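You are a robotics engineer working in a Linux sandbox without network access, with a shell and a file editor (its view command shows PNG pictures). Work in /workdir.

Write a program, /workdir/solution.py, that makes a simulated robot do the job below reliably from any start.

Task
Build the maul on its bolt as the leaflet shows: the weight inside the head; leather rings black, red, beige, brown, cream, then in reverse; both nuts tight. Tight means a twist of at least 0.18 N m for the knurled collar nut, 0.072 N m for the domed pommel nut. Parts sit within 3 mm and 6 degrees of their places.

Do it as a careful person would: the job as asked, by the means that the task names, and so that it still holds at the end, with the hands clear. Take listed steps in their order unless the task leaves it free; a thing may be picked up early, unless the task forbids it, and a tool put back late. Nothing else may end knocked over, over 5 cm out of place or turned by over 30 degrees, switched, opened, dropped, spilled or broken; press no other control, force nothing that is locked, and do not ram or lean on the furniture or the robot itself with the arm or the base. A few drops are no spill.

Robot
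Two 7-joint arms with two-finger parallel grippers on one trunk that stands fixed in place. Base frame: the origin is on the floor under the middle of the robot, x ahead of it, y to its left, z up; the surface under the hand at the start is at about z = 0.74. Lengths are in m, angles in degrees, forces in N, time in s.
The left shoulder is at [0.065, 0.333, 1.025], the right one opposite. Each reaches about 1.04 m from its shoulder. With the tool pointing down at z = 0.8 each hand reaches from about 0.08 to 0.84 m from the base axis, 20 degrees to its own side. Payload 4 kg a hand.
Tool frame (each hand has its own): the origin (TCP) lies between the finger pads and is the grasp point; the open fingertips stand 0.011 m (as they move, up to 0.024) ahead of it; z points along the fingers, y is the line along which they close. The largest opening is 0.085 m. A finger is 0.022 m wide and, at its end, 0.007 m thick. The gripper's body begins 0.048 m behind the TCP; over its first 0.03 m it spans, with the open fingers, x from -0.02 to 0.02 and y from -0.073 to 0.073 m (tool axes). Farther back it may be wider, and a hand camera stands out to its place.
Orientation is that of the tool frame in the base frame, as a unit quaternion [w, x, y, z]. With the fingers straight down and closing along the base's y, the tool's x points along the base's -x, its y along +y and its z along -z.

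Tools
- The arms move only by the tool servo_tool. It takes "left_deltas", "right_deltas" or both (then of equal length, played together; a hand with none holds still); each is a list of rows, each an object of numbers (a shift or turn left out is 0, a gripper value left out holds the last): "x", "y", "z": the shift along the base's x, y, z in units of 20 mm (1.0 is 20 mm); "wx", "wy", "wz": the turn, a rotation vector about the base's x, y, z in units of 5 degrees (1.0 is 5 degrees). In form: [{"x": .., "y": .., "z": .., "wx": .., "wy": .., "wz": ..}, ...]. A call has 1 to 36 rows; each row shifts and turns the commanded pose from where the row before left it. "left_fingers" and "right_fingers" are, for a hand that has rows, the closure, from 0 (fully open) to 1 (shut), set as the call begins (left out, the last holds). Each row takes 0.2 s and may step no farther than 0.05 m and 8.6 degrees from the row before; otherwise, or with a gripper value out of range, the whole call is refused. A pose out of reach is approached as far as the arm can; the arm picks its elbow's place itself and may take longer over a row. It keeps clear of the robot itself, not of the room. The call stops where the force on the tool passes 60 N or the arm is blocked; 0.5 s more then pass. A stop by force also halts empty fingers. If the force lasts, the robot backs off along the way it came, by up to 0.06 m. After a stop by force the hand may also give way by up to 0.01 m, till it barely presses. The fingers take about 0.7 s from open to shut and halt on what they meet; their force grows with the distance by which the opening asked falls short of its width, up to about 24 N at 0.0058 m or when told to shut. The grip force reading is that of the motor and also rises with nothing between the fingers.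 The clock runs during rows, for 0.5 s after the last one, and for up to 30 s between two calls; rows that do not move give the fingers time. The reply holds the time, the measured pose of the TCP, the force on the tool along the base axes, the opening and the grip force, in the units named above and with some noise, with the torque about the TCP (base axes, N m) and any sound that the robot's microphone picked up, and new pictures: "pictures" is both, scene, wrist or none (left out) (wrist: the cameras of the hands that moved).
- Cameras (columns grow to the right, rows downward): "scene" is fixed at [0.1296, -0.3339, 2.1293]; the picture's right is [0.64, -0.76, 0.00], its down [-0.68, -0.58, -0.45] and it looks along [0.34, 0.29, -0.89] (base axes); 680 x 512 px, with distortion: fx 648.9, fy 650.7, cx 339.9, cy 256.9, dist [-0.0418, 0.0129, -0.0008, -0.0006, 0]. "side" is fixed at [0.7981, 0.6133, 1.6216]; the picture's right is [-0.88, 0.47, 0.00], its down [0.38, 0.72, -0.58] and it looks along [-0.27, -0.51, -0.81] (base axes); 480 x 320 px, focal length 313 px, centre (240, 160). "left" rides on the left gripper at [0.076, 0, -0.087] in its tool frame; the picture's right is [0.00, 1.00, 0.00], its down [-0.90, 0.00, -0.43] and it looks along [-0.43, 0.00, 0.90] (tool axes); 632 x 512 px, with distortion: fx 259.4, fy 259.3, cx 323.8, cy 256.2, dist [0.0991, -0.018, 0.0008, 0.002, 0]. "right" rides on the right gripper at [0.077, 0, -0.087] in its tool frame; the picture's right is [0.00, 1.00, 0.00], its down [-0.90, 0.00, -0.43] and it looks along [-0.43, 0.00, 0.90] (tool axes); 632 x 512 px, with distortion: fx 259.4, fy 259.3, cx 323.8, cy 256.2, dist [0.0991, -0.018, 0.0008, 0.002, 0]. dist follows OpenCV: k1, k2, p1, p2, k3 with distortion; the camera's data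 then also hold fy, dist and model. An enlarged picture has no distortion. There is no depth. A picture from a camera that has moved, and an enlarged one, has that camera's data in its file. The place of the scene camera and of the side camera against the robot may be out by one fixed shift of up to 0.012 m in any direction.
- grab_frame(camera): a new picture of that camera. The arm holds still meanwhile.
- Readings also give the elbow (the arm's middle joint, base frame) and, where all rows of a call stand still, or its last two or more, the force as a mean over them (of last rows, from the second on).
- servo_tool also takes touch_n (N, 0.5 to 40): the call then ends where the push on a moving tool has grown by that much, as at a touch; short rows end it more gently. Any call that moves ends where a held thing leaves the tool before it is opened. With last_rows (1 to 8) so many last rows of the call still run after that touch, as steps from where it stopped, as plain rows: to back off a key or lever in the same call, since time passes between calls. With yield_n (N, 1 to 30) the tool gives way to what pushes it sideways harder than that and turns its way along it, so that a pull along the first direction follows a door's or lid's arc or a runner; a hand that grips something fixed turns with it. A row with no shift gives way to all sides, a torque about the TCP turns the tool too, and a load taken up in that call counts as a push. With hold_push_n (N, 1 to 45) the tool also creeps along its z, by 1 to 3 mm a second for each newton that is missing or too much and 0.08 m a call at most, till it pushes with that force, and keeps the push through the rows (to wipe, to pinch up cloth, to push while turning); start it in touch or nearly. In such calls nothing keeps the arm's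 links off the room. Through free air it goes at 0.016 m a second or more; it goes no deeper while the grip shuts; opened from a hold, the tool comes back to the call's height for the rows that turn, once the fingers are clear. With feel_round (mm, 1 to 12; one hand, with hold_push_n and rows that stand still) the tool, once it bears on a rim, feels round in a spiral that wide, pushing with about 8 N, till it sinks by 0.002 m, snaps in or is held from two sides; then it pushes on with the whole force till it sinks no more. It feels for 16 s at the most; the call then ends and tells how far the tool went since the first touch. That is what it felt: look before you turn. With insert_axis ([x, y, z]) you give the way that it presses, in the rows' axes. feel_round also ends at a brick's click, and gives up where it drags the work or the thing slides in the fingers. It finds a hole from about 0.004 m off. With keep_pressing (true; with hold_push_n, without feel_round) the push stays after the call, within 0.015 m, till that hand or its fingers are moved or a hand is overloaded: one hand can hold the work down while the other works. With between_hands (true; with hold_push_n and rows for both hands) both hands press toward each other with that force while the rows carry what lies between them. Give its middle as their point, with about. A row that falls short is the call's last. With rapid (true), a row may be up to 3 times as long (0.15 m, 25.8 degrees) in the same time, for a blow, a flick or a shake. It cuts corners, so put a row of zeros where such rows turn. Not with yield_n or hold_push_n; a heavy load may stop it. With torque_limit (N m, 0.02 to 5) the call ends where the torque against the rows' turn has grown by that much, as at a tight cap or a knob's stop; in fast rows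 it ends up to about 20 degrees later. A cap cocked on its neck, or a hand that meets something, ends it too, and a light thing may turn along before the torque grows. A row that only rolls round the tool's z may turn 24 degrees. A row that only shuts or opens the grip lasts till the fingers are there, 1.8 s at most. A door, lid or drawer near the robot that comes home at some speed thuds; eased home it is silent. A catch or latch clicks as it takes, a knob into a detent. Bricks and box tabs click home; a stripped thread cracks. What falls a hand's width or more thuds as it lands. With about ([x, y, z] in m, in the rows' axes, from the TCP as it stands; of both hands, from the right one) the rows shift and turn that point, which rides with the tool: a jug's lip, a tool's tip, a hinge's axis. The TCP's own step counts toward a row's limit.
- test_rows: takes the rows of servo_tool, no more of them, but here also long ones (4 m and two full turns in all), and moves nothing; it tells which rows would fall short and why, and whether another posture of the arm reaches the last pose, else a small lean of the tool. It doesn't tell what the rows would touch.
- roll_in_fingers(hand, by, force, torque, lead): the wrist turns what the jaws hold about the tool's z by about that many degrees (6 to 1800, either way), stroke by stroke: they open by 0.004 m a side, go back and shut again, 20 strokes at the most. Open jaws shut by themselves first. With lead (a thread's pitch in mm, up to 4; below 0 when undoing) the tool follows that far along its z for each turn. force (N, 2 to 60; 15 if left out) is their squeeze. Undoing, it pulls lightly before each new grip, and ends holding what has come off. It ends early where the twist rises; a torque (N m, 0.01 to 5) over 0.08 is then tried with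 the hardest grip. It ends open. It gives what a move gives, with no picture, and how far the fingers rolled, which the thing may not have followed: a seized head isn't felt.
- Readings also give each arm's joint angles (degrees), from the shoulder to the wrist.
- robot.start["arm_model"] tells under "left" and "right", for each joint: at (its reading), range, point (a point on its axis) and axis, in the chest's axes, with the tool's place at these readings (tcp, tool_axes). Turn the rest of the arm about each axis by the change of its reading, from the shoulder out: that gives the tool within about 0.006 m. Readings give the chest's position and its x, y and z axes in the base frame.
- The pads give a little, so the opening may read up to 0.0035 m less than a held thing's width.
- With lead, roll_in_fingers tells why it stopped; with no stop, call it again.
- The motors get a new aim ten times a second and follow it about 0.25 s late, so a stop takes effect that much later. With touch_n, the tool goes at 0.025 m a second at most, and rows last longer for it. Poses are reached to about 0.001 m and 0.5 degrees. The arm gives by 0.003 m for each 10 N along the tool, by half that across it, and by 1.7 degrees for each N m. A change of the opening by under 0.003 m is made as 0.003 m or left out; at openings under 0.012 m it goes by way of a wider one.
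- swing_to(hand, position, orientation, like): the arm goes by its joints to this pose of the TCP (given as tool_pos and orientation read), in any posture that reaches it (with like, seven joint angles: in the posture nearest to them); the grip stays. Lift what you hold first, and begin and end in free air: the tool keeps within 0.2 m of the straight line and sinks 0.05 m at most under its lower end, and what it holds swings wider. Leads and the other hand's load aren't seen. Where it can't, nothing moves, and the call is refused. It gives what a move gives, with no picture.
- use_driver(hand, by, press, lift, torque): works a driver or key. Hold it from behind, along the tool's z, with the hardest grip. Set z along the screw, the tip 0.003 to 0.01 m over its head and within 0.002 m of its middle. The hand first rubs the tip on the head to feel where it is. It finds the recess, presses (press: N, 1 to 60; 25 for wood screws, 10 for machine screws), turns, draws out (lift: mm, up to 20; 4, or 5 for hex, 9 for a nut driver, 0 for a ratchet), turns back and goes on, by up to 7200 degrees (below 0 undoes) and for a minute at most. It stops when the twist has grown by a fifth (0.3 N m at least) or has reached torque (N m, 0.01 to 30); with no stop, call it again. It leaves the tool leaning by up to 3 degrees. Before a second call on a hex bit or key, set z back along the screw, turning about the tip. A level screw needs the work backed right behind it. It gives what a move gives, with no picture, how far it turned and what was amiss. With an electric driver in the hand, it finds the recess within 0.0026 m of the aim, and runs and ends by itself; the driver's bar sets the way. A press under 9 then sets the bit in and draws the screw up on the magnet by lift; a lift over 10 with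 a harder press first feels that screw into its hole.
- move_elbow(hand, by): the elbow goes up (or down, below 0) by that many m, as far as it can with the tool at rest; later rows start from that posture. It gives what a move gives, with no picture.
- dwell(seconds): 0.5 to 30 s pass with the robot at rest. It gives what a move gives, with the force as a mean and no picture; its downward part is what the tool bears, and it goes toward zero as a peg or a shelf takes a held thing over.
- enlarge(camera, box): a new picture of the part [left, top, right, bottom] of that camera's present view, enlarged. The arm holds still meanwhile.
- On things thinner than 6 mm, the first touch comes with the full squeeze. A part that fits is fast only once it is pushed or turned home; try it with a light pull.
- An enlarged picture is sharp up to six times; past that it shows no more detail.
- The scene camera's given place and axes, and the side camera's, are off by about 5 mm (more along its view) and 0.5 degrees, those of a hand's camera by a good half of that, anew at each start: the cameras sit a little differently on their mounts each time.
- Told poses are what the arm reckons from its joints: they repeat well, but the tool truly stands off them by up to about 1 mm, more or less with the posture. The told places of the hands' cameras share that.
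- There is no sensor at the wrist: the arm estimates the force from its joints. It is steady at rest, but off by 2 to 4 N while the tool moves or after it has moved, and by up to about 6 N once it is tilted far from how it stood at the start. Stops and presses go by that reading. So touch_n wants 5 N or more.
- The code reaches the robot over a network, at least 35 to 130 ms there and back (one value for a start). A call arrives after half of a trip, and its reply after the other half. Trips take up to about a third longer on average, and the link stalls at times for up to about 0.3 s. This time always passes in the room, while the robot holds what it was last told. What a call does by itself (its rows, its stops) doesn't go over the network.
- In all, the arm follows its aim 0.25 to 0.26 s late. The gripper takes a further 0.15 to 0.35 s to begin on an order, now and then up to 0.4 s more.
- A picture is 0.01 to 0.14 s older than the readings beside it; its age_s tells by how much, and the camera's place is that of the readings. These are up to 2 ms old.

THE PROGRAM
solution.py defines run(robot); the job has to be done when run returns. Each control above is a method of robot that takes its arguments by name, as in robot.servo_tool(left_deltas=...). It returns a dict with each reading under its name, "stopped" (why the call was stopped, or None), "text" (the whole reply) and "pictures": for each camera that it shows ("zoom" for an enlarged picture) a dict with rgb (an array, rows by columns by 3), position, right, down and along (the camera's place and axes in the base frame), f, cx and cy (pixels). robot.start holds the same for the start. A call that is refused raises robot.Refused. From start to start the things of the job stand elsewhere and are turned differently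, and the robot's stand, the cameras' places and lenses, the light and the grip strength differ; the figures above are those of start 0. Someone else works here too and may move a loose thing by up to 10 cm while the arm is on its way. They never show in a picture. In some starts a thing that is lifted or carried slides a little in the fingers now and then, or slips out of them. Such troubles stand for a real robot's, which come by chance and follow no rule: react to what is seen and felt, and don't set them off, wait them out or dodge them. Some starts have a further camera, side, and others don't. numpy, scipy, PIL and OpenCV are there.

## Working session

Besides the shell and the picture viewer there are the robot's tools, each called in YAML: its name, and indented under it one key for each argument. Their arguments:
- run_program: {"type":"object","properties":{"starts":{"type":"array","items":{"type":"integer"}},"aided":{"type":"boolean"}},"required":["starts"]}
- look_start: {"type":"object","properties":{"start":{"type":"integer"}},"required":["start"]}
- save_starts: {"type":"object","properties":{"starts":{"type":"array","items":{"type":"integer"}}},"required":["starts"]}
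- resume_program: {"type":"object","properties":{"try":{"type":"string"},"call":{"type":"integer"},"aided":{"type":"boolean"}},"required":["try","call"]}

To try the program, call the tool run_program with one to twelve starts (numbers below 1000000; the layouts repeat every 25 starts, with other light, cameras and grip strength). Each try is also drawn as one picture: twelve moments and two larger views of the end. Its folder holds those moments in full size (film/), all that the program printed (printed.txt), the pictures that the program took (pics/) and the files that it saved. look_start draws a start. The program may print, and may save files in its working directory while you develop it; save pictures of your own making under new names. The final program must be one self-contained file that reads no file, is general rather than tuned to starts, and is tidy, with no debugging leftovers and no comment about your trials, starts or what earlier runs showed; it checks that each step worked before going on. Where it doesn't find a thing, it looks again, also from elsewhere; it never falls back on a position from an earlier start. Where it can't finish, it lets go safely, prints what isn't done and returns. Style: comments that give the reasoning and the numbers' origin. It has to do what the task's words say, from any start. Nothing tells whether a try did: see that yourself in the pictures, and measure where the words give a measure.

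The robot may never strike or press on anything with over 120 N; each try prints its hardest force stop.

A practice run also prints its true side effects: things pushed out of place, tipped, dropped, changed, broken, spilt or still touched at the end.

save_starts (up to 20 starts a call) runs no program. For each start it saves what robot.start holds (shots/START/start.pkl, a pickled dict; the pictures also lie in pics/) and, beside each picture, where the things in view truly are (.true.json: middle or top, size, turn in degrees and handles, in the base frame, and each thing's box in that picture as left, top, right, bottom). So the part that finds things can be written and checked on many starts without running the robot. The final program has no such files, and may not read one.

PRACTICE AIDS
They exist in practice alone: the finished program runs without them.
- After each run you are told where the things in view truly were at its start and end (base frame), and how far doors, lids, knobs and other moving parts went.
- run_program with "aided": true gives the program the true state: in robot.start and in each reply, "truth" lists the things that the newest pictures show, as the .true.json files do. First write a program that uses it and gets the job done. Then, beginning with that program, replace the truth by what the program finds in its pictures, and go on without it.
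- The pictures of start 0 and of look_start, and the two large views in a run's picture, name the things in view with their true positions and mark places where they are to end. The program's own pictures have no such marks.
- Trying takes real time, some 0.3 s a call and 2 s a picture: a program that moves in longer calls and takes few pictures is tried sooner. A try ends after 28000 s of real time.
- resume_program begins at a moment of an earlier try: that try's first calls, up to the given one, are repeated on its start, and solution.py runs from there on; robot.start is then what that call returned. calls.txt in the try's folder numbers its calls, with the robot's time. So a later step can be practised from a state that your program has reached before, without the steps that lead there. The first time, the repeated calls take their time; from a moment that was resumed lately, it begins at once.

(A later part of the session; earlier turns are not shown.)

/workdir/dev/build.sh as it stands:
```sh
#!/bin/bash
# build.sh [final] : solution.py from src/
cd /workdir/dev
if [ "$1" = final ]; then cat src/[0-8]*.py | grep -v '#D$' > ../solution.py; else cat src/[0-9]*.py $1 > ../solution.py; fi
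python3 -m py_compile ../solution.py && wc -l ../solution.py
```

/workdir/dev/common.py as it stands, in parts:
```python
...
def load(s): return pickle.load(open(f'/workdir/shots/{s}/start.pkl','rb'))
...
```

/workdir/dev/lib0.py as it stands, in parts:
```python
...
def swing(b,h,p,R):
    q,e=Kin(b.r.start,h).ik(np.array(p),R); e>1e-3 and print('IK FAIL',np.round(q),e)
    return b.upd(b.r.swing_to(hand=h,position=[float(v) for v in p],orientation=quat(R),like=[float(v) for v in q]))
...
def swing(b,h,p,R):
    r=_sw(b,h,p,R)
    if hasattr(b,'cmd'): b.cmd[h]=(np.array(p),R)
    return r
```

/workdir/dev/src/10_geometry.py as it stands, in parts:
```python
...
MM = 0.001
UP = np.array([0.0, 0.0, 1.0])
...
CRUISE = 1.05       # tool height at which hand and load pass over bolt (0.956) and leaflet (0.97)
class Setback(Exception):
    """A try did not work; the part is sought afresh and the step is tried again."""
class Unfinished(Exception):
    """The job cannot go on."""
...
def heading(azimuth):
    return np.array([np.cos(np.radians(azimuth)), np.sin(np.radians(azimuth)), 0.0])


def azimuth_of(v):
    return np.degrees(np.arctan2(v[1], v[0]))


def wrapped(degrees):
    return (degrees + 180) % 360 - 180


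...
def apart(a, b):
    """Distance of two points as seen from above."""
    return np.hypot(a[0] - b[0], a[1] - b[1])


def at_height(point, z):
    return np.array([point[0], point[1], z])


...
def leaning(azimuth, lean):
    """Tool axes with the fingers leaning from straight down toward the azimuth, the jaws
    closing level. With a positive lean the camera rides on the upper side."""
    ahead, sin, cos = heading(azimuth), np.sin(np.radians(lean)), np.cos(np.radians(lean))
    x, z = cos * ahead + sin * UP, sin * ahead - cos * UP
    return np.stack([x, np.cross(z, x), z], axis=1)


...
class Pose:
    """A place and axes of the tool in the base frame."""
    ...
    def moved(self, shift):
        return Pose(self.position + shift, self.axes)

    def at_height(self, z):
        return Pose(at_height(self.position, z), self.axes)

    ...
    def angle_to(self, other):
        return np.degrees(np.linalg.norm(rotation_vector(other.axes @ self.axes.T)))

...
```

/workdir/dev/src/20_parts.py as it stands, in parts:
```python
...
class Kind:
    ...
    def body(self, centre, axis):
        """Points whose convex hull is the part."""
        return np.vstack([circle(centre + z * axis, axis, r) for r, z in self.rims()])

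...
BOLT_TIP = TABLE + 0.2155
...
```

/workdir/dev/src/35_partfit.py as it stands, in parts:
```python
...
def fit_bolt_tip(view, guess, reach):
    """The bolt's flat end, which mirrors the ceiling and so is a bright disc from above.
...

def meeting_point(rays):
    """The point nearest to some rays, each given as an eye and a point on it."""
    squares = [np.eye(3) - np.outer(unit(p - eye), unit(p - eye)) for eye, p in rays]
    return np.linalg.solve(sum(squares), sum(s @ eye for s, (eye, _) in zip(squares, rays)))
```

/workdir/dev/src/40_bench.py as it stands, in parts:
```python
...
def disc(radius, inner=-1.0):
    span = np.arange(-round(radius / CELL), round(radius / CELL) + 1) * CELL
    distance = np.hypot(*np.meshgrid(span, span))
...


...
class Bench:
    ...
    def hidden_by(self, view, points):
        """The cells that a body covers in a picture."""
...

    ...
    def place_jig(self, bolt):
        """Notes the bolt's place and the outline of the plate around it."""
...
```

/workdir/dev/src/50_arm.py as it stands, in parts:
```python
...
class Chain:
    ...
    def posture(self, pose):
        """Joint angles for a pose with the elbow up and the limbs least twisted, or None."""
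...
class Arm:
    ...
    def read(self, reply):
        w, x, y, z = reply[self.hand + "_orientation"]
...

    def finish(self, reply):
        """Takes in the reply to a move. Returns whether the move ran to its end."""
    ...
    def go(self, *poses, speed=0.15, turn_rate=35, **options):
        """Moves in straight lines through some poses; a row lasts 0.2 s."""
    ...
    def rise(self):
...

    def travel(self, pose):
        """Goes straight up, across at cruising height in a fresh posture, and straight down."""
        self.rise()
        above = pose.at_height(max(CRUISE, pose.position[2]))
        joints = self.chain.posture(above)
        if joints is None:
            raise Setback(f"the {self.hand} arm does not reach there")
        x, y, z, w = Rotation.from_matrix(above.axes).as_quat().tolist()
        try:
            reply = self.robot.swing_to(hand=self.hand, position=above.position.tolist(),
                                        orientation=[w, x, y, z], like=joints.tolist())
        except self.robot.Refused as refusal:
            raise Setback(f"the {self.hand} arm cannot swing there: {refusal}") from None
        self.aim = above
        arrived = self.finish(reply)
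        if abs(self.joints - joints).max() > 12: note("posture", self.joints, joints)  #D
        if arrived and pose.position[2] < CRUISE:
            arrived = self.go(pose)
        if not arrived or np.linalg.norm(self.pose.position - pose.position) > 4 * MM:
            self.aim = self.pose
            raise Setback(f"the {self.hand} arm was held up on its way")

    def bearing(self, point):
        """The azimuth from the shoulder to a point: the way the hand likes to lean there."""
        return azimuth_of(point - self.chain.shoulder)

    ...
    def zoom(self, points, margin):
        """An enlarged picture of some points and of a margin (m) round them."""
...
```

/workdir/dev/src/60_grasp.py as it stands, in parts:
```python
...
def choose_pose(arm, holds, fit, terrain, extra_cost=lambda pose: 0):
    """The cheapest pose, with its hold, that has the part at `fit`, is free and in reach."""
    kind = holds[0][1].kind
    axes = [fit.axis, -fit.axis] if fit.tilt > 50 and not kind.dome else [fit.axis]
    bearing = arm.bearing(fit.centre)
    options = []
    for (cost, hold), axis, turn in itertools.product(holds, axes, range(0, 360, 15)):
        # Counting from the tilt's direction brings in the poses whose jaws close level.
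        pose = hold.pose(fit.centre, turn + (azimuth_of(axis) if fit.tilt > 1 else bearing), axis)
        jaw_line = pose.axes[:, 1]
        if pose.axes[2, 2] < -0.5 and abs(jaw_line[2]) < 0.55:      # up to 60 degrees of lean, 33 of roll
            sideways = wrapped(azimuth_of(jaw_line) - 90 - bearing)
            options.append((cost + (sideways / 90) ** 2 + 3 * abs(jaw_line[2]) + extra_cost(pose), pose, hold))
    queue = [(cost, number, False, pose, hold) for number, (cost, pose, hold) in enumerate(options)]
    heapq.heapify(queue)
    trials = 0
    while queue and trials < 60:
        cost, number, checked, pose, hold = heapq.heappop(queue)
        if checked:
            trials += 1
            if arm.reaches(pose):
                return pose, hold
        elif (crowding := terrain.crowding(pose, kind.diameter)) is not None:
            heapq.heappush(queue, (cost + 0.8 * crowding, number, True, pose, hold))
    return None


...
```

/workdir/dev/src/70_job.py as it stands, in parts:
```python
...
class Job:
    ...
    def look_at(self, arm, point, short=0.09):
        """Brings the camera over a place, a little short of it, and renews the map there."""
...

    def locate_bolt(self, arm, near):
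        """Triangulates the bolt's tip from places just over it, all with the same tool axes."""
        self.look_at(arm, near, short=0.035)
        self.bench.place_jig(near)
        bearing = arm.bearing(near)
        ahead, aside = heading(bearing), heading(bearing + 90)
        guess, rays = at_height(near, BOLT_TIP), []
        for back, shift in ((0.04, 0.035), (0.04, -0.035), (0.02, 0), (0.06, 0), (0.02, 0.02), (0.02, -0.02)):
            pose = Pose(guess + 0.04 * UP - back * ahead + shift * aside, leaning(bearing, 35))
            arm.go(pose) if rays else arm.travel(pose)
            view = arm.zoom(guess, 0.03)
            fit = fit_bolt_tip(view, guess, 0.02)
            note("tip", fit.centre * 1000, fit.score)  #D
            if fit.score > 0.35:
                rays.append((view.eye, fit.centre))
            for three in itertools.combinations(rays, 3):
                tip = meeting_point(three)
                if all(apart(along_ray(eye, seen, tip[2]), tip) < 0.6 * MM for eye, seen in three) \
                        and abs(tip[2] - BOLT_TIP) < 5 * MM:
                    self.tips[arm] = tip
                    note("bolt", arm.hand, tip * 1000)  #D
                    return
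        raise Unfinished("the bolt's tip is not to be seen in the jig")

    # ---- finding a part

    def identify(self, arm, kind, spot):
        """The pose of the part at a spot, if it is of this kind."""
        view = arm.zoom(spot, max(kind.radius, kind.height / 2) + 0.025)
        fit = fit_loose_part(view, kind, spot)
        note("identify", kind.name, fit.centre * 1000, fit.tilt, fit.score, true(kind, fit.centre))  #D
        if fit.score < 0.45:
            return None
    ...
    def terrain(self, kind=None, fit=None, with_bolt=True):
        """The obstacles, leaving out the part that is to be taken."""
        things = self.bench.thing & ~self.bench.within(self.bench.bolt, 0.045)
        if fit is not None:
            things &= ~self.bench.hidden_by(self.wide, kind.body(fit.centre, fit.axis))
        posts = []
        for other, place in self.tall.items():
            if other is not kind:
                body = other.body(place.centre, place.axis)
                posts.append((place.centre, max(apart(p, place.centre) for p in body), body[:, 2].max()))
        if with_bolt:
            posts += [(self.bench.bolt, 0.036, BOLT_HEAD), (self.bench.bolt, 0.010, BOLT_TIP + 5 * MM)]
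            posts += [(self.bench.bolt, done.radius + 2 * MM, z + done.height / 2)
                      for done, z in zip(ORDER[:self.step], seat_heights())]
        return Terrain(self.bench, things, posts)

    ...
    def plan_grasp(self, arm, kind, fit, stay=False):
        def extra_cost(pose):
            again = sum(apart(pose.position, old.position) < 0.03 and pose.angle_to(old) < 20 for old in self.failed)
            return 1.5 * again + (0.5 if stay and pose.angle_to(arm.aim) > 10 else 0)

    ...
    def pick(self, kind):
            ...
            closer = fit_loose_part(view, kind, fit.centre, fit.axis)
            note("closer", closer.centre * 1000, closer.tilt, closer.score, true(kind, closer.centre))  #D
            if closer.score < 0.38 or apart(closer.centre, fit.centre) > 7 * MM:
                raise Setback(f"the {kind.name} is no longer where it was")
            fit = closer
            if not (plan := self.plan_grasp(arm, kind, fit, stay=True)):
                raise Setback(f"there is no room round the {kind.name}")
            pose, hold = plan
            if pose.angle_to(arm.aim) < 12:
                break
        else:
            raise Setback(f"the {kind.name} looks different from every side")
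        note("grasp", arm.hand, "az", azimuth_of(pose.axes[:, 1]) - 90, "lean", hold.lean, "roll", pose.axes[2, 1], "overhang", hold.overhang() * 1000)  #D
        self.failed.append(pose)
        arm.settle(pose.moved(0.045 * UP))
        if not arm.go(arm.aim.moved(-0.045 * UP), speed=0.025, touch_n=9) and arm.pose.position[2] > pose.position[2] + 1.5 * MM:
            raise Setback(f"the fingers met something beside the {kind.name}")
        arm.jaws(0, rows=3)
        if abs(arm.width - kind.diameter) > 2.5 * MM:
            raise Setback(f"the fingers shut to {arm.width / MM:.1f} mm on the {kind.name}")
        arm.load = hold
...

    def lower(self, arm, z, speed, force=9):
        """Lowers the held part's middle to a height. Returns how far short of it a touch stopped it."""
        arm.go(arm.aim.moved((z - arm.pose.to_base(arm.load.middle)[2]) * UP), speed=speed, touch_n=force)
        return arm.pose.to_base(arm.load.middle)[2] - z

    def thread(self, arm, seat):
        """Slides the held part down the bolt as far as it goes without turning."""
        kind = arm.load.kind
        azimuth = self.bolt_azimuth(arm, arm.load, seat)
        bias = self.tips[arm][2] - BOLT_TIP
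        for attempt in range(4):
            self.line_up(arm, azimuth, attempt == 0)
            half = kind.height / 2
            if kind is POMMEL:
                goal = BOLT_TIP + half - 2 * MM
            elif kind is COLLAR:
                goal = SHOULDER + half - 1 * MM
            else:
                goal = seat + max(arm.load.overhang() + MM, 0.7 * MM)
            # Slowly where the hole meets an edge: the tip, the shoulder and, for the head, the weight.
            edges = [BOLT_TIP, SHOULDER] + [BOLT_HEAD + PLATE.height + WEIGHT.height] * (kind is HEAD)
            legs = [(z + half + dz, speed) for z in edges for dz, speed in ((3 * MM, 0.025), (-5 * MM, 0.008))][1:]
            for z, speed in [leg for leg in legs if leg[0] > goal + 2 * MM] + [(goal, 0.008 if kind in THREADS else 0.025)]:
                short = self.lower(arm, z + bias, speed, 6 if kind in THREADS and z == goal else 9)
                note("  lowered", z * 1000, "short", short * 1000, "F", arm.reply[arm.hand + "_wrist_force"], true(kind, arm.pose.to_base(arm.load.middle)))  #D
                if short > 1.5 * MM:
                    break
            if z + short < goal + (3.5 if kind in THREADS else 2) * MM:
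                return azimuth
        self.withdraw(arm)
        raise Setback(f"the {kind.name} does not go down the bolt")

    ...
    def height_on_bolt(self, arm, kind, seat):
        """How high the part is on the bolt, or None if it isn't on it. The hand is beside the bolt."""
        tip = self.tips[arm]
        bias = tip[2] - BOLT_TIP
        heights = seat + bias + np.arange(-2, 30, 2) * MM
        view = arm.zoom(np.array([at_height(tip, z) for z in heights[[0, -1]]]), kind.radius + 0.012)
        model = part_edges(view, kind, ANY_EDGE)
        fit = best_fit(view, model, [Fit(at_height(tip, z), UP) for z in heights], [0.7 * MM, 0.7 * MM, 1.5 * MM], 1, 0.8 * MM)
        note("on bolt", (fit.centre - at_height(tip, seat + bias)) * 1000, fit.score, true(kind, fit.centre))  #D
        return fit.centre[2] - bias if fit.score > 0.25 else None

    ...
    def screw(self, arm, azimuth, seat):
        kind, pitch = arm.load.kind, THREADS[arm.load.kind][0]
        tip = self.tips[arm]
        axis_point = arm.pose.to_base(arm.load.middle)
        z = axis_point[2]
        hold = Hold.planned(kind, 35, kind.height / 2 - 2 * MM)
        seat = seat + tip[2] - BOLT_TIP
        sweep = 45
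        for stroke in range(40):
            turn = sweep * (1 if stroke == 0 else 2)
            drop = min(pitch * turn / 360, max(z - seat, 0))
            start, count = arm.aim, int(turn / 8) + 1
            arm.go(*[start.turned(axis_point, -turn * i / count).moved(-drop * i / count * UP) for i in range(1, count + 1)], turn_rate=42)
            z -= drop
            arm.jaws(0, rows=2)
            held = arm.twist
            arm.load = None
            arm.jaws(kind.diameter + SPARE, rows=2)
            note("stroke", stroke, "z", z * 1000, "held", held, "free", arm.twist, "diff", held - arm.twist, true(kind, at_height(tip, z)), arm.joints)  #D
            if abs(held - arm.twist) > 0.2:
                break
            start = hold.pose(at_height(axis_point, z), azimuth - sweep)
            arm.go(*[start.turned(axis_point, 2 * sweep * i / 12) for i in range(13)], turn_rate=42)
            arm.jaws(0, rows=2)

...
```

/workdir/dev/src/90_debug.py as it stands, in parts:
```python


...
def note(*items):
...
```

```bash
cd /workdir && cat runs/017_start7/printed.txt | cut -c1-200; echo; cat runs/017_start6/printed.txt | head -20
```

```text
calib left [-0.2 0.5 1.3] 0.509
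calib left [-0.075 0.478 0.956] 0.475
calib right [-2.9 -1.6 1.3] 0.576
calib right [-2.8 -1.6 1.1] 0.52
jig [0.624 -0.018 0.748] wall -0.664
tip [622.5 -20.2 955.5] 0.959
tip [623.4 -20.7 955.5] 0.983
tip [623.3 -20.2 955.5] 0.981
bolt right [623.3 -20.3 953.5]
tip [623.6 -20.9 955.5] 0.978
tip [623.7 -21.2 955.5] 0.975
tip [624.1 -20.2 955.5] 0.982
tip [623.1 -20.0 955.5] 0.969
bolt left [624.4 -20.7 951.5]
identify nylon head [745.9 344.3 774.1] 0 0.664 {err -1.1 -0.7 0.1 tilt 0 yaw 14.0}
identify steel weight [732.0 129.5 774.0] 0 0.756 {err -1.0 -0.5 -0.0 tilt 0 yaw -136.0}
===== 0 brass plate 62.2 45.7
identify brass plate [714.2 244.7 758.9] 0 0.654 {err -0.8 -0.3 -0.1 tilt 0 yaw -90.0}
closer [714.5 244.0 758.9] 0 0.89 {err -0.5 -1.0 -0.1 tilt 0 yaw -90.0}
grasp left az -143.0 lean 50 roll 0 overhang 4
in hand [1.198 0.013 0.967] 49.2 0.868 w 0.0479 {err -0.4 -0.7 -0.5 tilt 0 yaw -90.0}
line up [-0.0 0.0 0.1] 49.8 0.825 tip [-0.6 -0.2 0.0] 0.754
  lowered 953.5 short -0.208 F [-0.5 -3.0 0.4] {err -23.3 24.2 -16.7 tilt 1 yaw -174.0}
  lowered 846.0 short -0.508 F [0.4 -3.1 -0.7] {err -23.4 25.1 -124.5 tilt 1 yaw -174.0}
  lowered 838.0 short 0.0925 F [-0.2 -2.8 0.5] {err -23.2 25.0 -131.9 tilt 1 yaw -174.0}
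  lowered 773.0 short 1.46 F [1.5 -3.3 0.8] {err -23.0 24.3 -195.5 tilt 1 yaw -174.0}
on bolt [-0.2 0.1 3.2] 0.603 {err -0.8 -0.6 -0.8 tilt 0 yaw -174.0}
===== 1 steel weight 116.0 45.7
identify steel weight [731.6 129.7 774.0] 0 0.737 {err -1.4 -0.3 -0.0 tilt 0 yaw -136.0}
closer [732.4 128.7 773.9] 0 0.778 {err -0.6 -1.3 -0.1 tilt 0 yaw -136.0}
grasp left az -152.1 lean 50 roll 0 overhang -21.5
in hand [1.4 -0.0 0.7] 49.8 0.797 w 0.0299 {err -0.7 -0.7 -0.0 tilt 0 yaw -137.0}
line up [0.0 0.0 0.0] 49.8 0.838 tip [-0.9 -0.5 0.0] 0.863
  lowered 976.5 short -0.447 F [-0.1 -3.0 -2.1] {err -18.0 16.1 -16.9 tilt 0 yaw 148.0}
  lowered 869.0 short -1.25 F [-0.5 -2.2 -0.8] {err -18.1 15.1 -125.2 tilt 0 yaw 148.0}
  lowered 861.0 short 0.143 F [-0.7 -1.9 -0.5] {err -17.4 15.6 -131.8 tilt 0 yaw 148.0}
  lowered 796.7 short 3.21 F [1.7 -1.3 5.4] {err -17.0 15.7 -193.1 tilt 0 yaw 148.0}
line up [0.1 0.0 -0.1] 48.8 0.849 tip [-0.4 -0.4 0.0] 0.849
  lowered 976.5 short -0.61 F [-0.4 -3.1 -2.0] {err -16.2 18.4 -15.1 tilt 1 yaw 148.0}
  lowered 869.0 short -1.1 F [0.2 -2.4 -1.1] {err -15.8 18.3 -123.1 tilt 1 yaw 148.0}
  lowered 861.0 short -0.01 F [0.9 -2.4 -0.4] {err -15.8 17.5 -130.0 tilt 1 yaw 148.0}
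  lowered 796.7 short 3.46 F [0.4 -2.6 3.0] {err -15.3 17.5 -190.8 tilt 1 yaw 148.0}
line up [0.1 -0.0 0.0] 48.2 0.843 tip [-0.9 -0.4 0.0] 0.83
  lowered 976.5 short -0.751 F [0.0 -3.0 -1.0] {err -17.4 16.3 -15.2 tilt 1 yaw 148.0}
  lowered 869.0 short -0.351 F [0.5 -2.4 -1.2] {err -17.4 16.6 -122.3 tilt 1 yaw 148.0}
  lowered 861.0 short -0.251 F [1.2 -2.6 -0.5] {err -17.6 16.5 -130.2 tilt 1 yaw 148.0}
  lowered 796.7 short 3.23 F [3.4 -0.7 3.9] {err -16.9 16.6 -191.1 tilt 1 yaw 148.0}
line up [0.1 0.0 -0.1] 47.4 0.837 tip [-0.8 -0.5 0.0] 0.777
  lowered 976.5 short 0.135 F [-0.1 -1.7 -0.6] {err -17.3 16.3 -14.4 tilt 1 yaw 147.0}
  lowered 869.0 short -0.613 F [0.9 -2.5 -1.7] {err -17.3 16.9 -122.6 tilt 1 yaw 147.0}
  lowered 861.0 short 0.872 F [1.7 -2.7 -0.8] {err -17.3 16.2 -129.1 tilt 1 yaw 147.0}
  lowered 796.7 short 3.22 F [0.3 -0.9 5.1] {err -17.0 16.5 -191.1 tilt 1 yaw 147.0}
set down at [0.494 0.028 0.766] lean 47.4
Trying again: the steel weight does not go down the bolt.
identify steel weight [492.9 28.4 766.0] 0 0.713 {err -1.1 -0.6 -0.0 tilt 0 yaw -96.0}
closer [493.2 28.3 765.8] 0 0.833 {err -0.8 -0.7 -0.2 tilt 0 yaw -96.0}
grasp left az -110.4 lean 50 roll 0 overhang -21.5
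in hand [0.1 -0.0 0.1] 49.8 0.849 w 0.0299 {err 0.3 -0.1 0.3 tilt 0 yaw -96.0}
line up [-0.0 0.0 -0.0] 49.8 0.839 tip [-1.1 -0.4 0.0] 0.869
  lowered 976.5 short 0.258 F [0.2 -2.8 -1.2] {err -17.8 17.1 -17.2 tilt 0 yaw 147.0}
  lowered 869.0 short 0.0376 F [0.4 -2.7 -0.2] {err -17.7 17.3 -124.9 tilt 0 yaw 147.0}
  lowered 861.0 short -0.0425 F [0.7 -1.6 -0.4] {err -17.4 17.2 -133.0 tilt 0 yaw 147.0}
  lowered 796.7 short 3.19 F [1.5 -1.7 4.4] {err -16.9 16.7 -194.1 tilt 0 yaw 147.0}
line up [0.0 0.0 -0.0] 49.1 0.837 tip [-0.6 -0.6 0.0] 0.833
  lowered 976.5 short 0.595 F [-0.1 -2.8 -0.8] {err -17.0 15.9 -16.9 tilt 1 yaw 146.0}
  lowered 869.0 short 0.295 F [0.1 -3.3 -1.0] {err -17.7 16.1 -124.7 tilt 1 yaw 146.0}
  lowered 861.0 short -0.109 F [0.4 -2.0 -1.1] {err -16.8 15.8 -133.1 tilt 1 yaw 146.0}
  lowered 796.7 short 3.35 F [0.4 -2.5 3.2] {err -16.8 16.4 -193.9 tilt 1 yaw 146.0}
line up [-0.1 -0.0 0.0] 49.3 0.838 tip [-0.7 -0.3 0.0] 0.847
  lowered 976.5 short -0.848 F [0.3 -1.9 -1.5] {err -17.4 17.2 -18.3 tilt 1 yaw 145.0}
  lowered 869.0 short 1.55 F [1.1 -3.8 -1.1] {err -17.8 16.9 -123.4 tilt 1 yaw 145.0}
line up [-0.0 -0.0 -0.0] 49.3 0.829 tip [-0.7 -0.7 0.0] 0.836
  lowered 976.5 short -0.162 F [0.4 -2.6 0.1] {err -17.7 16.3 -18.6 tilt 0 yaw 145.0}
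  lowered 869.0 short -0.0848 F [0.8 -2.3 -0.9] {err -17.0 16.3 -126.1 tilt 0 yaw 145.0}
  lowered 861.0 short 0.226 F [0.6 -1.5 0.1] {err -17.2 16.4 -133.8 tilt 0 yaw 145.0}
  lowered 796.7 short 3.07 F [-0.6 -0.3 5.3] {err -16.6 16.4 -195.2 tilt 0 yaw 145.0}
set down at [0.448 0.210 0.766] lean 49.3
Trying again: the left arm cannot swing there: it found no way there; nothing moved.
set down at [0.448 0.210 0.766] lean 49.3
Stopped: the left arm cannot swing there: it found no way there; nothing moved. Not on the bolt: steel weight, nylon head, brass plate, collar nut, black ring, red ring, beige ring, brown ring, cream 

calib left [1.6 1.5 -0.5] 0.591
calib left [1.7 1.5 -0.5] 0.567
calib right [0.9 0.2 -1.1] 0.556
calib right [0.9 0.2 -1.0] 0.454
jig [0.626 -0.016 0.748] wall -0.664
tip [625.4 -17.8 955.5] 0.954
tip [625.2 -18.5 955.5] 0.966
tip [624.6 -17.3 955.5] 0.947
tip [625.1 -17.9 955.5] 0.963
bolt right [625.4 -17.9 954.4]
tip [625.5 -19.0 955.5] 0.972
tip [625.2 -19.5 955.5] 0.969
tip [625.3 -19.1 955.5] 0.973
bolt left [625.5 -19.3 954.5]
identify nylon head [715.3 325.2 774.1] 0 0.638 {err 0.3 0.2 0.1 tilt 0 yaw -90.0}
identify steel weight [569.7 155.4 774.0] 0 0.769 {err -0.3 0.4 0.0 tilt 0 yaw 65.0}
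===== 0 brass plate 58.3 42.6
identify brass plate [625.3 325.1 759.0] 0 0.639 {err 0.3 0.1 -0.0 tilt 0 yaw -90.0}
closer [624.7 325.9 758.9] 0 0.901 {err -0.3 0.9 -0.1 tilt 0 yaw -90.0}
closer [625.6 325.1 759.1] 0 0.752 {err 0.6 0.1 0.1 tilt 0 yaw -90.0}
```

View /workdir/runs/017_start7/film.png

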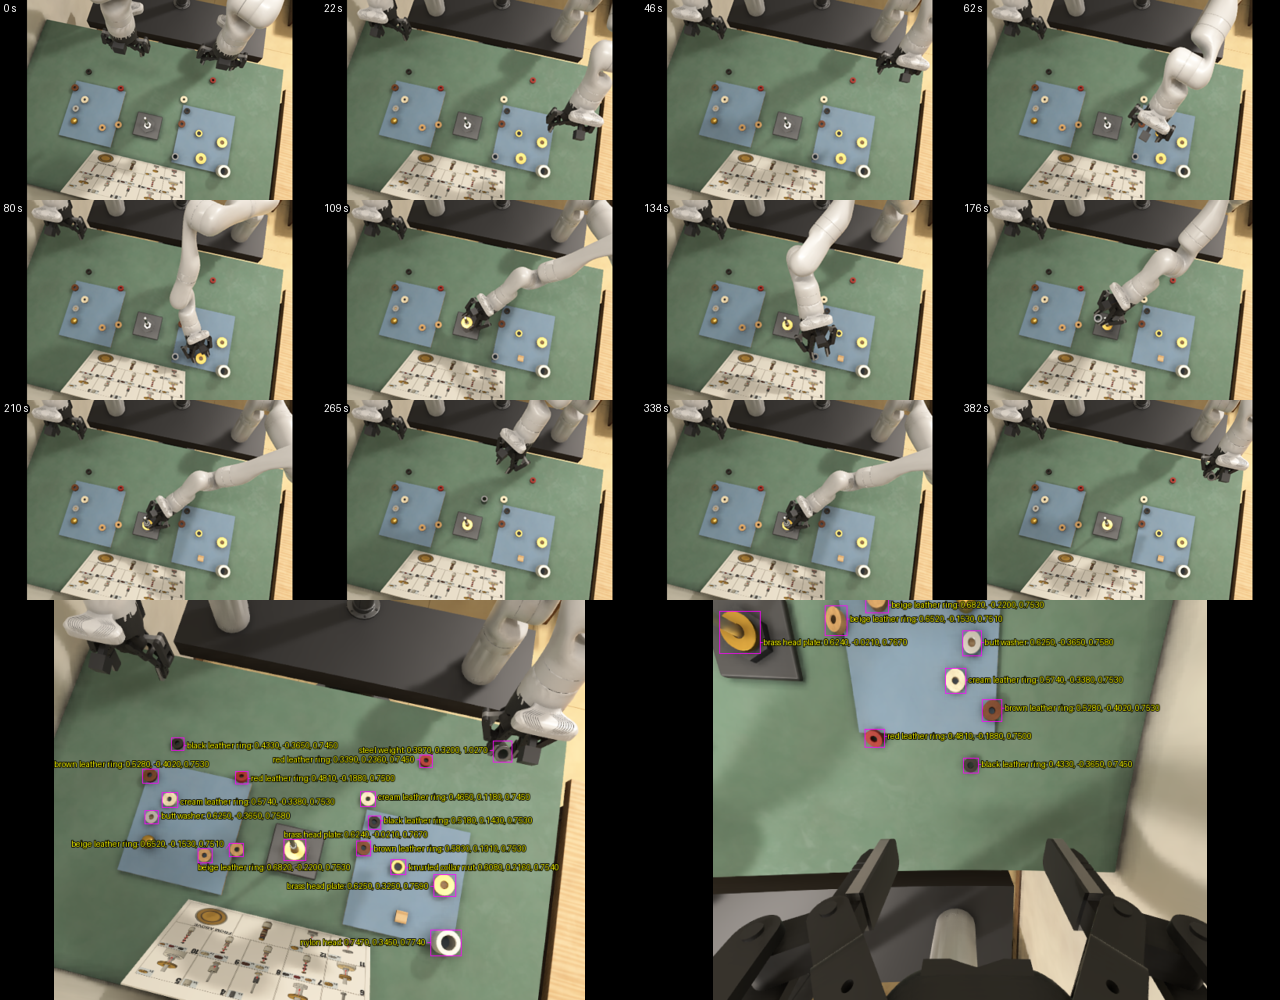

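```bash
cd /workdir && tail -12 runs/017_start6/calls.txt | cut -c1-330; echo; tail -8 runs/017_start7/calls.txt | cut -c1-330; python3 - <<'E'
import pickle,numpy as np
s=pickle.load(open('shots/7/start.pkl','rb'))
print(s['arm_model']['left']['range'], s['arm_model']['right']['range'])
E
```

```text
131 243.7 s servo_tool
132 250.8 s swing_to
133 252.9 s servo_tool
134 253.0 s enlarge
135 254.2 s servo_tool
136 254.9 s servo_tool
137 257.3 s servo_tool
138 259.1 s servo_tool
139 260.6 s servo_tool
140 260.7 s enlarge
141 263.1 s servo_tool
142 271.4 s swing_to

187 359.0 s servo_tool
188 360.6 s servo_tool
189 365.6 s servo_tool
190 367.3 s servo_tool
191 370.5 s servo_tool
192 375.1 s servo_tool
193 376.7 s servo_tool
194 381.9 s swing_to
[[-175.0, 175.0], [-126.0, 126.0], [-175.0, 175.0], [2.0, 145.0], [-175.0, 175.0], [-117.0, 117.0], [-175.0, 175.0]] [[-175.0, 175.0], [-126.0, 126.0], [-175.0, 175.0], [2.0, 145.0], [-175.0, 175.0], [-117.0, 117.0], [-175.0, 175.0]]
```

```bash
cd /workdir/dev && python3 - <<'E'
import re
def sub(f,a,b,n=1):
    s=open(f).read(); assert s.count(a)>=1,(f,a); open(f,'w').write(s.replace(a,b) if n==0 else s.replace(a,b,n))
sub('src/60_grasp.py','azimuth_of(jaw_line) - 90 - bearing','azimuth_of(jaw_line) + 90 - bearing')
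sub('src/70_job.py','azimuth_of(pose.axes[:, 1]) - 90','wrapped(azimuth_of(pose.axes[:, 1]) + 90 - arm.bearing(fit.centre))')
sub('src/70_job.py','''            things &= ~self.bench.hidden_by(self.wide, kind.body(fit.centre, fit.axis))
''','''            things &= ~self.bench.hidden_by(self.wide, kind.body(fit.centre, fit.axis))
            things = cv2.morphologyEx(things.astype(np.uint8), cv2.MORPH_OPEN, disc(2.9 * MM)) > 0     # its blurred rim
''')
sub('src/70_job.py','(0.5 if stay and','(2 if stay and')
sub('src/70_job.py','''            if pose.angle_to(arm.aim) < 12:
                break
        else:
            raise Setback(f"the {kind.name} looks different from every side")
''','''            if pose.angle_to(arm.aim) < 12:
                break
        else:
            arm.travel(pose.moved(0.055 * UP))
''')
s=open('src/70_job.py').read()
a=s.index('    def locate_bolt'); b=s.index('    # ---- finding a part')
s=s[:a]+'''    def locate_bolt(self, arm, near):
        """Finds the bolt's tip from places just over it. Only a bright disc at the tip's
        height seems to be in the same place from all of them."""
        self.look_at(arm, near, short=0.035)
        self.bench.place_jig(near)
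        bearing = arm.bearing(near)
        ahead, aside = heading(bearing), heading(bearing + 90)
        guess, found = at_height(near, BOLT_TIP), []
        for back, shift in ((0.04, 0.035), (0.04, -0.035), (0.02, 0), (0.06, 0), (0.02, 0.02), (0.02, -0.02)):
            pose = Pose(guess + 0.04 * UP - back * ahead + shift * aside, leaning(bearing, 35))
            arm.go(pose) if apart(arm.aim.position, pose.position) < 0.1 > arm.aim.position[2] - BOLT_TIP + 0.05 else arm.travel(pose)
            fit = fit_bolt_tip(arm.zoom(guess, 0.03), guess, 0.02)
            note("tip", fit.centre * 1000, fit.score)  #D
            if fit.score > 0.5:
                for other in found:
                    if apart(other, fit.centre) < 1.5 * MM:
                        self.tips[arm] = (other + fit.centre) / 2
                        return
                found.append(fit.centre)
        raise Unfinished("the bolt's tip is not to be seen in the jig")

'''+s[b:]
s=s.replace('''            arm.go(pose) if apart(arm.aim.position, pose.position) < 0.1 > arm.aim.position[2] - BOLT_TIP + 0.05 else arm.travel(pose)
''','''            (arm.go if arm.aim.position[2] < CRUISE - MM else arm.travel)(pose)
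''')
s=s.replace('''        bias = self.tips[arm][2] - BOLT_TIP
        for attempt''','''        for attempt''').replace('z + bias, speed','z, speed')
s=s.replace('''        bias = tip[2] - BOLT_TIP
        heights = seat + bias + np''','''        heights = seat + np''').replace('seat + bias','seat').replace('fit.centre[2] - bias','fit.centre[2]').replace('''        seat = seat + tip[2] - BOLT_TIP
''','')
open('src/70_job.py','w').write(s)
sub('src/35_partfit.py',s[0:0]+open('src/35_partfit.py').read()[open('src/35_partfit.py').read().index('\n\ndef meeting_point'):],'')
s=open('src/50_arm.py').read()
a=s.index('    def travel'); b=s.index('    def bearing')
s=s[:a]+'''    def swing(self, pose):
        """Goes by the joints to a pose, into a fresh posture. Returns whether it got there."""
        joints = self.chain.posture(pose)
        if joints is None:
            return False
        x, y, z, w = Rotation.from_matrix(pose.axes).as_quat().tolist()
        try:
            reply = self.robot.swing_to(hand=self.hand, position=pose.position.tolist(),
                                        orientation=[w, x, y, z], like=joints.tolist())
        except self.robot.Refused:
            note("swing refused", self.joints, joints)  #D
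            return False
        self.aim = pose
        arrived = self.finish(reply)
        if abs(self.joints - joints).max() > 12: note("posture", self.joints, joints)  #D
        return arrived

    def travel(self, pose):
        """Goes straight up, across at cruising height, and straight down."""
        self.rise()
        above = pose.at_height(max(CRUISE, pose.position[2]))
        # Where the robot finds no direct way, there is one by the easy posture before the shoulder.
        easy = Pose(at_height(self.chain.shoulder + [0.42, 0, 0], CRUISE + 0.03), leaning(0, 15))
        arrived = self.swing(above) or (self.swing(easy) and self.swing(above))
        if arrived and pose.position[2] < CRUISE:
            arrived = self.go(pose)
        if not arrived or np.linalg.norm(self.pose.position - pose.position) > 4 * MM:
            self.aim = self.pose
            raise Setback(f"the {self.hand} arm did not get to where it was sent")

'''+s[b:]
open('src/50_arm.py','w').write(s)
E
cat > /workdir/dev/ed.py <<'E'
def sub(f,a,b,n=1):
    f='/workdir/dev/src/'+f; s=open(f).read(); assert s.count(a)>=1,(f,a); open(f,'w').write(s.replace(a,b) if n==0 else s.replace(a,b,n))
def between(f,a,b,new):
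    f='/workdir/dev/src/'+f; s=open(f).read(); i=s.index(a); j=s.index(b,i+1) if b else len(s); open(f,'w').write(s[:i]+new+s[j:])
E
cat >> src/90_debug.py <<'E'
import atexit
_run = run
def run(robot):
    try: _run(robot)
    finally: print("\n".join(["."] * 900))
E
./build.sh
```

```text
1411 ../solution.py
```

run_program:
  starts: [7,6]
  aided: true

```text
start 7: the program ran to its end; ended at 835 s after 543 calls; force stops 0; side effects: none; picture: runs/018_start7/film.png
truly, at the start (base frame, m): brass head plate middle [0.625, 0.325, 0.759], turned -90.0 degrees; nylon head middle [0.747, 0.345, 0.774], turned 14.0 degrees; brass head plate middle [0.715, 0.245, 0.759], turned -90.0 degrees; steel weight middle [0.733, 0.13, 0.774], turned -136.0 degrees; black leather ring middle [0.433, -0.365, 0.745], turned 124.0 degrees; red leather ring middle [0.339, 0.236, 0.745], turned -162.0 degrees; beige leather ring middle [0.682, -0.22, 0.753], turned 115.0 degrees; brown leather ring middle [0.583, 0.131, 0.753], turned 85.0 degrees; cream leather ring middle [0.574, -0.338, 0.753], turned -131.0 degrees; cream leather ring middle [0.465, 0.118, 0.745], turned -177.0 degrees; brown leather ring middle [0.528, -0.402, 0.753], turned 138.0 degrees; beige leather ring middle [0.652, -0.153, 0.751], turned 16.0 degrees; red leather ring middle [0.481, -0.188, 0.75], turned 143.0 degrees; black leather ring middle [0.518, 0.143, 0.753], turned -37.0 degrees; butt washer middle [0.625, -0.365, 0.758], turned -90.0 degrees; knurled collar nut middle [0.608, 0.216, 0.754], turned -126.0 degrees
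truly, at the end (base frame, m): brass head plate middle [0.625, -0.02, 0.825], turned -134.0 degrees; nylon head middle [0.624, -0.02, 0.796], turned -34.0 degrees; brass head plate middle [0.624, -0.02, 0.767], turned -129.0 degrees; steel weight middle [0.624, -0.02, 0.796], turned -166.0 degrees; black leather ring middle [0.433, -0.365, 0.745], turned 124.0 degrees; red leather ring middle [0.339, 0.236, 0.745], turned -162.0 degrees; beige leather ring middle [0.682, -0.22, 0.753], turned 115.0 degrees; brown leather ring middle [0.583, 0.131, 0.753], turned 85.0 degrees; cream leather ring middle [0.574, -0.338, 0.753], turned -131.0 degrees; cream leather ring middle [0.465, 0.118, 0.745], turned -177.0 degrees; brown leather ring middle [0.528, -0.402, 0.753], turned 138.0 degrees; beige leather ring middle [0.652, -0.153, 0.751], turned 16.0 degrees; red leather ring middle [0.481, -0.188, 0.75], turned 143.0 degrees; black leather ring middle [0.518, 0.143, 0.753], turned -37.0 degrees; butt washer middle [0.625, -0.365, 0.758], turned -90.0 degrees; knurled collar nut middle [0.558, 0.225, 0.754], turned -130.0 degrees
 89.9 0.402 {err 225.4 210.6 18.1 tilt 0 yaw -168.0}
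identify collar nut [619.0 330.3 764.5] 86.0 0.398 {err 124.0 302.3 18.5 tilt 0 yaw -168.0}
identify collar nut [493.7 27.8 746.0] 0 0.691 {err -1.3 -0.2 -0.0 tilt 0 yaw -168.0}
closer [493.4 27.2 746.3] 0 0.832 {err -1.6 -0.8 0.3 tilt 0 yaw -168.0}
grasp left az -15.0 lean 35 roll -5.55e-17 overhang -1.5
in hand [0.564 -0.019 1.198] 35.1 0.786 w 0.0317 {err -0.8 -0.8 0.5 tilt 0 yaw -168.0}
set down at [0.558 0.224 0.755] lean 35.1
Stopped: the collar nut would not go on. Not on the bolt: collar nut, black ring, red ring, beige ring, brown ring, cream ring, cream ring, brown ring, beige ring, red ring, black ring, butt washer, pommel nut.
.
.
.
.
.
.
.
.
.
.
.
.
.
.
.
.
.
.
.
.
.
.
.
.
.
.
.
.
.
.
.
.
.
.
.
.
.
.
.
.
.
.
.
.
.
.
.
.
.
.
.
.
.
.
.
.
.
.
.
.
.
.
.
.
.
.
.
.
.
.
.
.
.
.
.
.
.
.
.
.
.
.
.
.
.
.
.
.
.
.
.
.
.
.
.
.
.
.
.
.
.
.
.
.
.
.
.
.
.
.
.
.
.
.
.
.
.
.
.
.
.
.
.
.
.
.
.
.
.
.
.
.
.
.
.
.
.
.
.
.
.
.
.
.
.
.
.
.
.
.
.
.
.
.
.
.
.
.
.
.
.
.
.
.
.
.
.
.
.
.
.
.
.
.
.
.
.
.
.
.
.
.
.
.
.
.
.
.
.
.
.
.
.
.
.
.
.
.
.
.
.
.
.
.
.
.
.
.
.
.
.
.
.
.
.
.
.
.
.
.
.
.
.
.
.
.
.
.
.
.
.
.
.
.
.
.
.
.
.
.
.
.
.
.
.
.
.
.
.
.
.
.
.
.
.
.
.
.
.
.
.
.
.
.
.
.
.
.
.
.
.
.
.
.
.
.
.
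.
.
.
.
.
.
.
.
.
.
.
.
.
.
.
.
.
.
.
.
.
.
.
.
.
.
.
.
.
.
.
.
.
.
.
.
.
.
.
.
.
.
.
.
.
.
.
.
.
.
.
.
.
.
.
.
.
.
.
.
.
.
.
.
.
.
.
.
.
.
.
.
.
.
.
.
.
.
.
.
.
.
.
.
.
.
.
.
.
.
.
.
.
.
.
.
.
.
.
.
.
.
.
.
.
.
.
.
.
.
.
.
.
.
.
.
.
.
.
.
.
.
.
.
.
.
.
.
.
.
.
.
.
.
.
.
.
.
.
.
.
.
.
.
.
.
.
.
.
.
.
.
.
.
.
.
.
.
.
.
.
.
.
.
.
.
.
.
.
.
.
.
.
.
.
.
.
.
.
.
.
.
.
.
.
.
.
.
.
.
.
.
.
.
.
.
.
.
.
.
.
.
.
.
.
.
.
.
.
.
.
.
.
.
.
.
.
.
.
.
.
.
.
.
.
.
.
.
.
.
.
.
.
.
.
.
.
.
.
.
.
.
.
.
.
.
.
.
.
.
.
.
.
.
.
.
.
.
.
.
.
.
.
.
.
.
.
.
.
.
.
.
.
.
.
.
.
.
.
.
.
.
.
.
.
.
.
.
.
.
.
.
.
.
.
.
.
.
.
.
.
.
.
.
.
.
.
.
.
.
.
.
.
.
.
.
.
.
.
.
.
.
.
.
.
.
.
.
.
.
.
.
.
.
.
.
.
.
.
.
.
.
.
.
.
.
.
.
.
.
.
.
.
.
.
.
.
.
.
.
.
.
.
.
.
.
.
.
.
.
.
.
.
.
.
.
.
.
.
.
.
.
.
.
.
.
.
.
.
.
.
.
.
.
.
.
.
.
.
.
.
.
.
.
.
.
.
.
.
.
.
.
.
.
.
.
.
.
.
.
.
.
.
.
.
.
.
.
.
.
.
.
.
.
.
.
.
.
.
.
.
.
.
.
.
.
.
.
.
.
.
.
.
.
.
.
.
.
.
.
.
.
.
.
.
.
.
.
.
.
.
.
.
.
.
.
.
.
.
.
.
.
.
.
.
.
.
.
.
.
.
.
.
.
.
.
.
.
.
.
.
.
.
.
.
.
.
.
.
.
.
.
.
.
.
.
.
.
.
.
.
.
.
.
.
.
.
.
.
.
.
.
.
.
.
.
.
.
.
.
.
.
.
.
.
.
.
.
.
.
.
.
.
.
.
.
.
.
.
.
.
.
.
.
.
.
.
.
.
.
.
.
.
.
.
.
.
.
.
.
.
.
.
.
.
.
.
.
.
.
.
.
.
.
.
.
.
.
.
.
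.
.
.
.
.
.
.
.
.
.
.
.
.
.
.
.
.
.
.
.
.
.
.

start 6: the program ran to its end; ended at 1347 s after 862 calls; force stops 0; side effects: none; picture: runs/018_start6/film.png
truly, at the start (base frame, m): brass head plate middle [0.625, 0.325, 0.759], turned -90.0 degrees; nylon head middle [0.715, 0.325, 0.774], turned -90.0 degrees; brass head plate middle [0.715, 0.245, 0.759], turned -90.0 degrees; steel weight middle [0.57, 0.155, 0.774], turned 65.0 degrees; black leather ring middle [0.412, -0.362, 0.745], turned 12.0 degrees; red leather ring middle [0.371, 0.161, 0.745], turned 148.0 degrees; beige leather ring middle [0.622, -0.181, 0.753], turned 38.0 degrees; brown leather ring middle [0.668, 0.122, 0.753], turned 146.0 degrees; cream leather ring middle [0.684, -0.321, 0.753], turned 71.0 degrees; cream leather ring middle [0.536, 0.281, 0.753], turned -135.0 degrees; brown leather ring middle [0.519, -0.309, 0.753], turned -102.0 degrees; beige leather ring middle [0.717, -0.384, 0.753], turned -121.0 degrees; red leather ring middle [0.541, -0.374, 0.753], turned -20.0 degrees; black leather ring middle [0.353, 0.272, 0.745], turned 118.0 degrees; butt washer middle [0.629, -0.362, 0.758], turned -89.0 degrees; knurled collar nut middle [0.583, 0.225, 0.754], turned -84.0 degrees
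truly, at the end (base frame, m): brass head plate middle [0.626, -0.019, 0.767], turned -131.0 degrees; nylon head middle [0.625, -0.019, 0.796], turned -128.0 degrees; brass head plate middle [0.626, -0.02, 0.825], turned -123.0 degrees; steel weight middle [0.626, -0.019, 0.796], turned 43.0 degrees; black leather ring middle [0.5, -0.106, 0.745], turned -17.0 degrees; red leather ring middle [0.371, 0.161, 0.745], turned 148.0 degrees; beige leather ring middle [0.622, -0.181, 0.753], turned 38.0 degrees; brown leather ring middle [0.668, 0.122, 0.753], turned 146.0 degrees; cream leather ring middle [0.684, -0.321, 0.753], turned 71.0 degrees; cream leather ring middle [0.536, 0.281, 0.753], turned -135.0 degrees; brown leather ring middle [0.519, -0.309, 0.753], turned -102.0 degrees; beige leather ring middle [0.717, -0.384, 0.753], turned -121.0 degrees; red leather ring middle [0.541, -0.374, 0.753], turned -20.0 degrees; black leather ring middle [0.353, 0.272, 0.745], turned 118.0 degrees; butt washer middle [0.629, -0.362, 0.758], turned -89.0 degrees; knurled collar nut middle [0.626, -0.02, 0.837], turned 140.0 degrees
5 -0.0 tilt 0 yaw -28.0}
closer [532.6 -191.4 753.1] 0 0.874 {err 0.6 2.6 0.1 tilt 0 yaw -28.0}
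grasp right az 0 lean 35 roll 0 overhang -1.5
in hand [-1.3 -0.0 -0.2] 35.0 0.851 w 0.0276 {err 0.1 2.2 0.4 tilt 0 yaw -28.0}
line up [0.0 0.0 -0.1] 35.2 0.825 tip [0.1 -1.0 -0.0] 0.175
set down at [0.500 -0.106 0.745] lean 35.0
tip [626.1 -17.4 955.5] 0.966
tip [625.8 -17.4 955.5] 0.946
tip [625.9 -18.2 955.5] 0.981
tip [625.6 -19.3 955.5] 0.972
Trying again: the bolt's tip was not where it had been.
Stopped: the black ring would not go on. Not on the bolt: black ring, red ring, beige ring, brown ring, cream ring, cream ring, brown ring, beige ring, red ring, black ring, butt washer, pommel nut.
.
.
.
.
.
.
.
.
.
.
.
.
.
.
.
.
.
.
.
.
.
.
.
.
.
.
.
.
.
.
.
.
.
.
.
.
.
.
.
.
.
.
.
.
.
.
.
.
.
.
.
.
.
.
.
.
.
.
.
.
.
.
.
.
.
.
.
.
.
.
.
.
.
.
.
.
.
.
.
.
.
.
.
.
.
.
.
.
.
.
.
.
.
.
.
.
.
.
.
.
.
.
.
.
.
.
.
.
.
.
.
.
.
.
.
.
.
.
.
.
.
.
.
.
.
.
.
.
.
.
.
.
.
.
.
.
.
.
.
.
.
.
.
.
.
.
.
.
.
.
.
.
.
.
.
.
.
.
.
.
.
.
.
.
.
.
.
.
.
.
.
.
.
.
.
.
.
.
.
.
.
.
.
.
.
.
.
.
.
.
.
.
.
.
.
.
.
.
.
.
.
.
.
.
.
.
.
.
.
.
.
.
.
.
.
.
.
.
.
.
.
.
.
.
.
.
.
.
.
.
.
.
.
.
.
.
.
.
.
.
.
.
.
.
.
.
.
.
.
.
.
.
.
.
.
.
.
.
.
.
.
.
.
.
.
.
.
.
.
.
.
.
.
.
.
.
.
.
.
.
.
.
.
.
.
.
.
.
.
.
.
.
.
.
.
.
.
.
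.
.
.
.
.
.
.
.
.
.
.
.
.
.
.
.
.
.
.
.
.
.
.
.
.
.
.
.
.
.
.
.
.
.
.
.
.
.
.
.
.
.
.
.
.
.
.
.
.
.
.
.
.
.
.
.
.
.
.
.
.
.
.
.
.
.
.
.
.
.
.
.
.
.
.
.
.
.
.
.
.
.
.
.
.
.
.
.
.
.
.
.
.
.
.
.
.
.
.
.
.
.
.
.
.
.
.
.
.
.
.
.
.
.
.
.
.
.
.
.
.
.
.
.
.
.
.
.
.
.
.
.
.
.
.
.
.
.
.
.
.
.
.
.
.
.
.
.
.
.
.
.
.
.
.
.
.
.
.
.
.
.
.
.
.
.
.
.
.
.
.
.
.
.
.
.
.
.
.
.
.
.
.
.
.
.
.
.
.
.
.
.
.
.
.
.
.
.
.
.
.
.
.
.
.
.
.
.
.
.
.
.
.
.
.
.
.
.
.
.
.
.
.
.
.
.
.
.
.
.
.
.
.
.
.
.
.
.
.
.
.
.
.
.
.
.
.
.
.
.
.
.
.
.
.
.
.
.
.
.
.
.
.
.
.
.
.
.
.
.
.
.
.
.
.
.
.
.
.
.
.
.
.
.
.
.
.
.
.
.
.
.
.
.
.
.
.
.
.
.
.
.
.
.
.
.
.
.
.
.
.
.
.
.
.
.
.
.
.
.
.
.
.
.
.
.
.
.
.
.
.
.
.
.
.
.
.
.
.
.
.
.
.
.
.
.
.
.
.
.
.
.
.
.
.
.
.
.
.
.
.
.
.
.
.
.
.
.
.
.
.
.
.
.
.
.
.
.
.
.
.
.
.
.
.
.
.
.
.
.
.
.
.
.
.
.
.
.
.
.
.
.
.
.
.
.
.
.
.
.
.
.
.
.
.
.
.
.
.
.
.
.
.
.
.
.
.
.
.
.
.
.
.
.
.
.
.
.
.
.
.
.
.
.
.
.
.
.
.
.
.
.
.
.
.
.
.
.
.
.
.
.
.
.
.
.
.
.
.
.
.
.
.
.
.
.
.
.
.
.
.
.
.
.
.
.
.
.
.
.
.
.
.
.
.
.
.
.
.
.
.
.
.
.
.
.
.
.
.
.
.
.
.
.
.
.
.
.
.
.
.
.
.
.
.
.
.
.
.
.
.
.
.
.
.
.
.
.
.
.
.
.
.
.
.
.
.
.
.
.
.
.
.
.
.
.
.
.
.
.
.
.
.
.
.
.
.
.
.
.
.
.
.
.
.
.
.
.
.
.
.
.
.
.
.
.
.
.
.
.
.
.
.
.
.
.
.
.
.
.
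.
.
```

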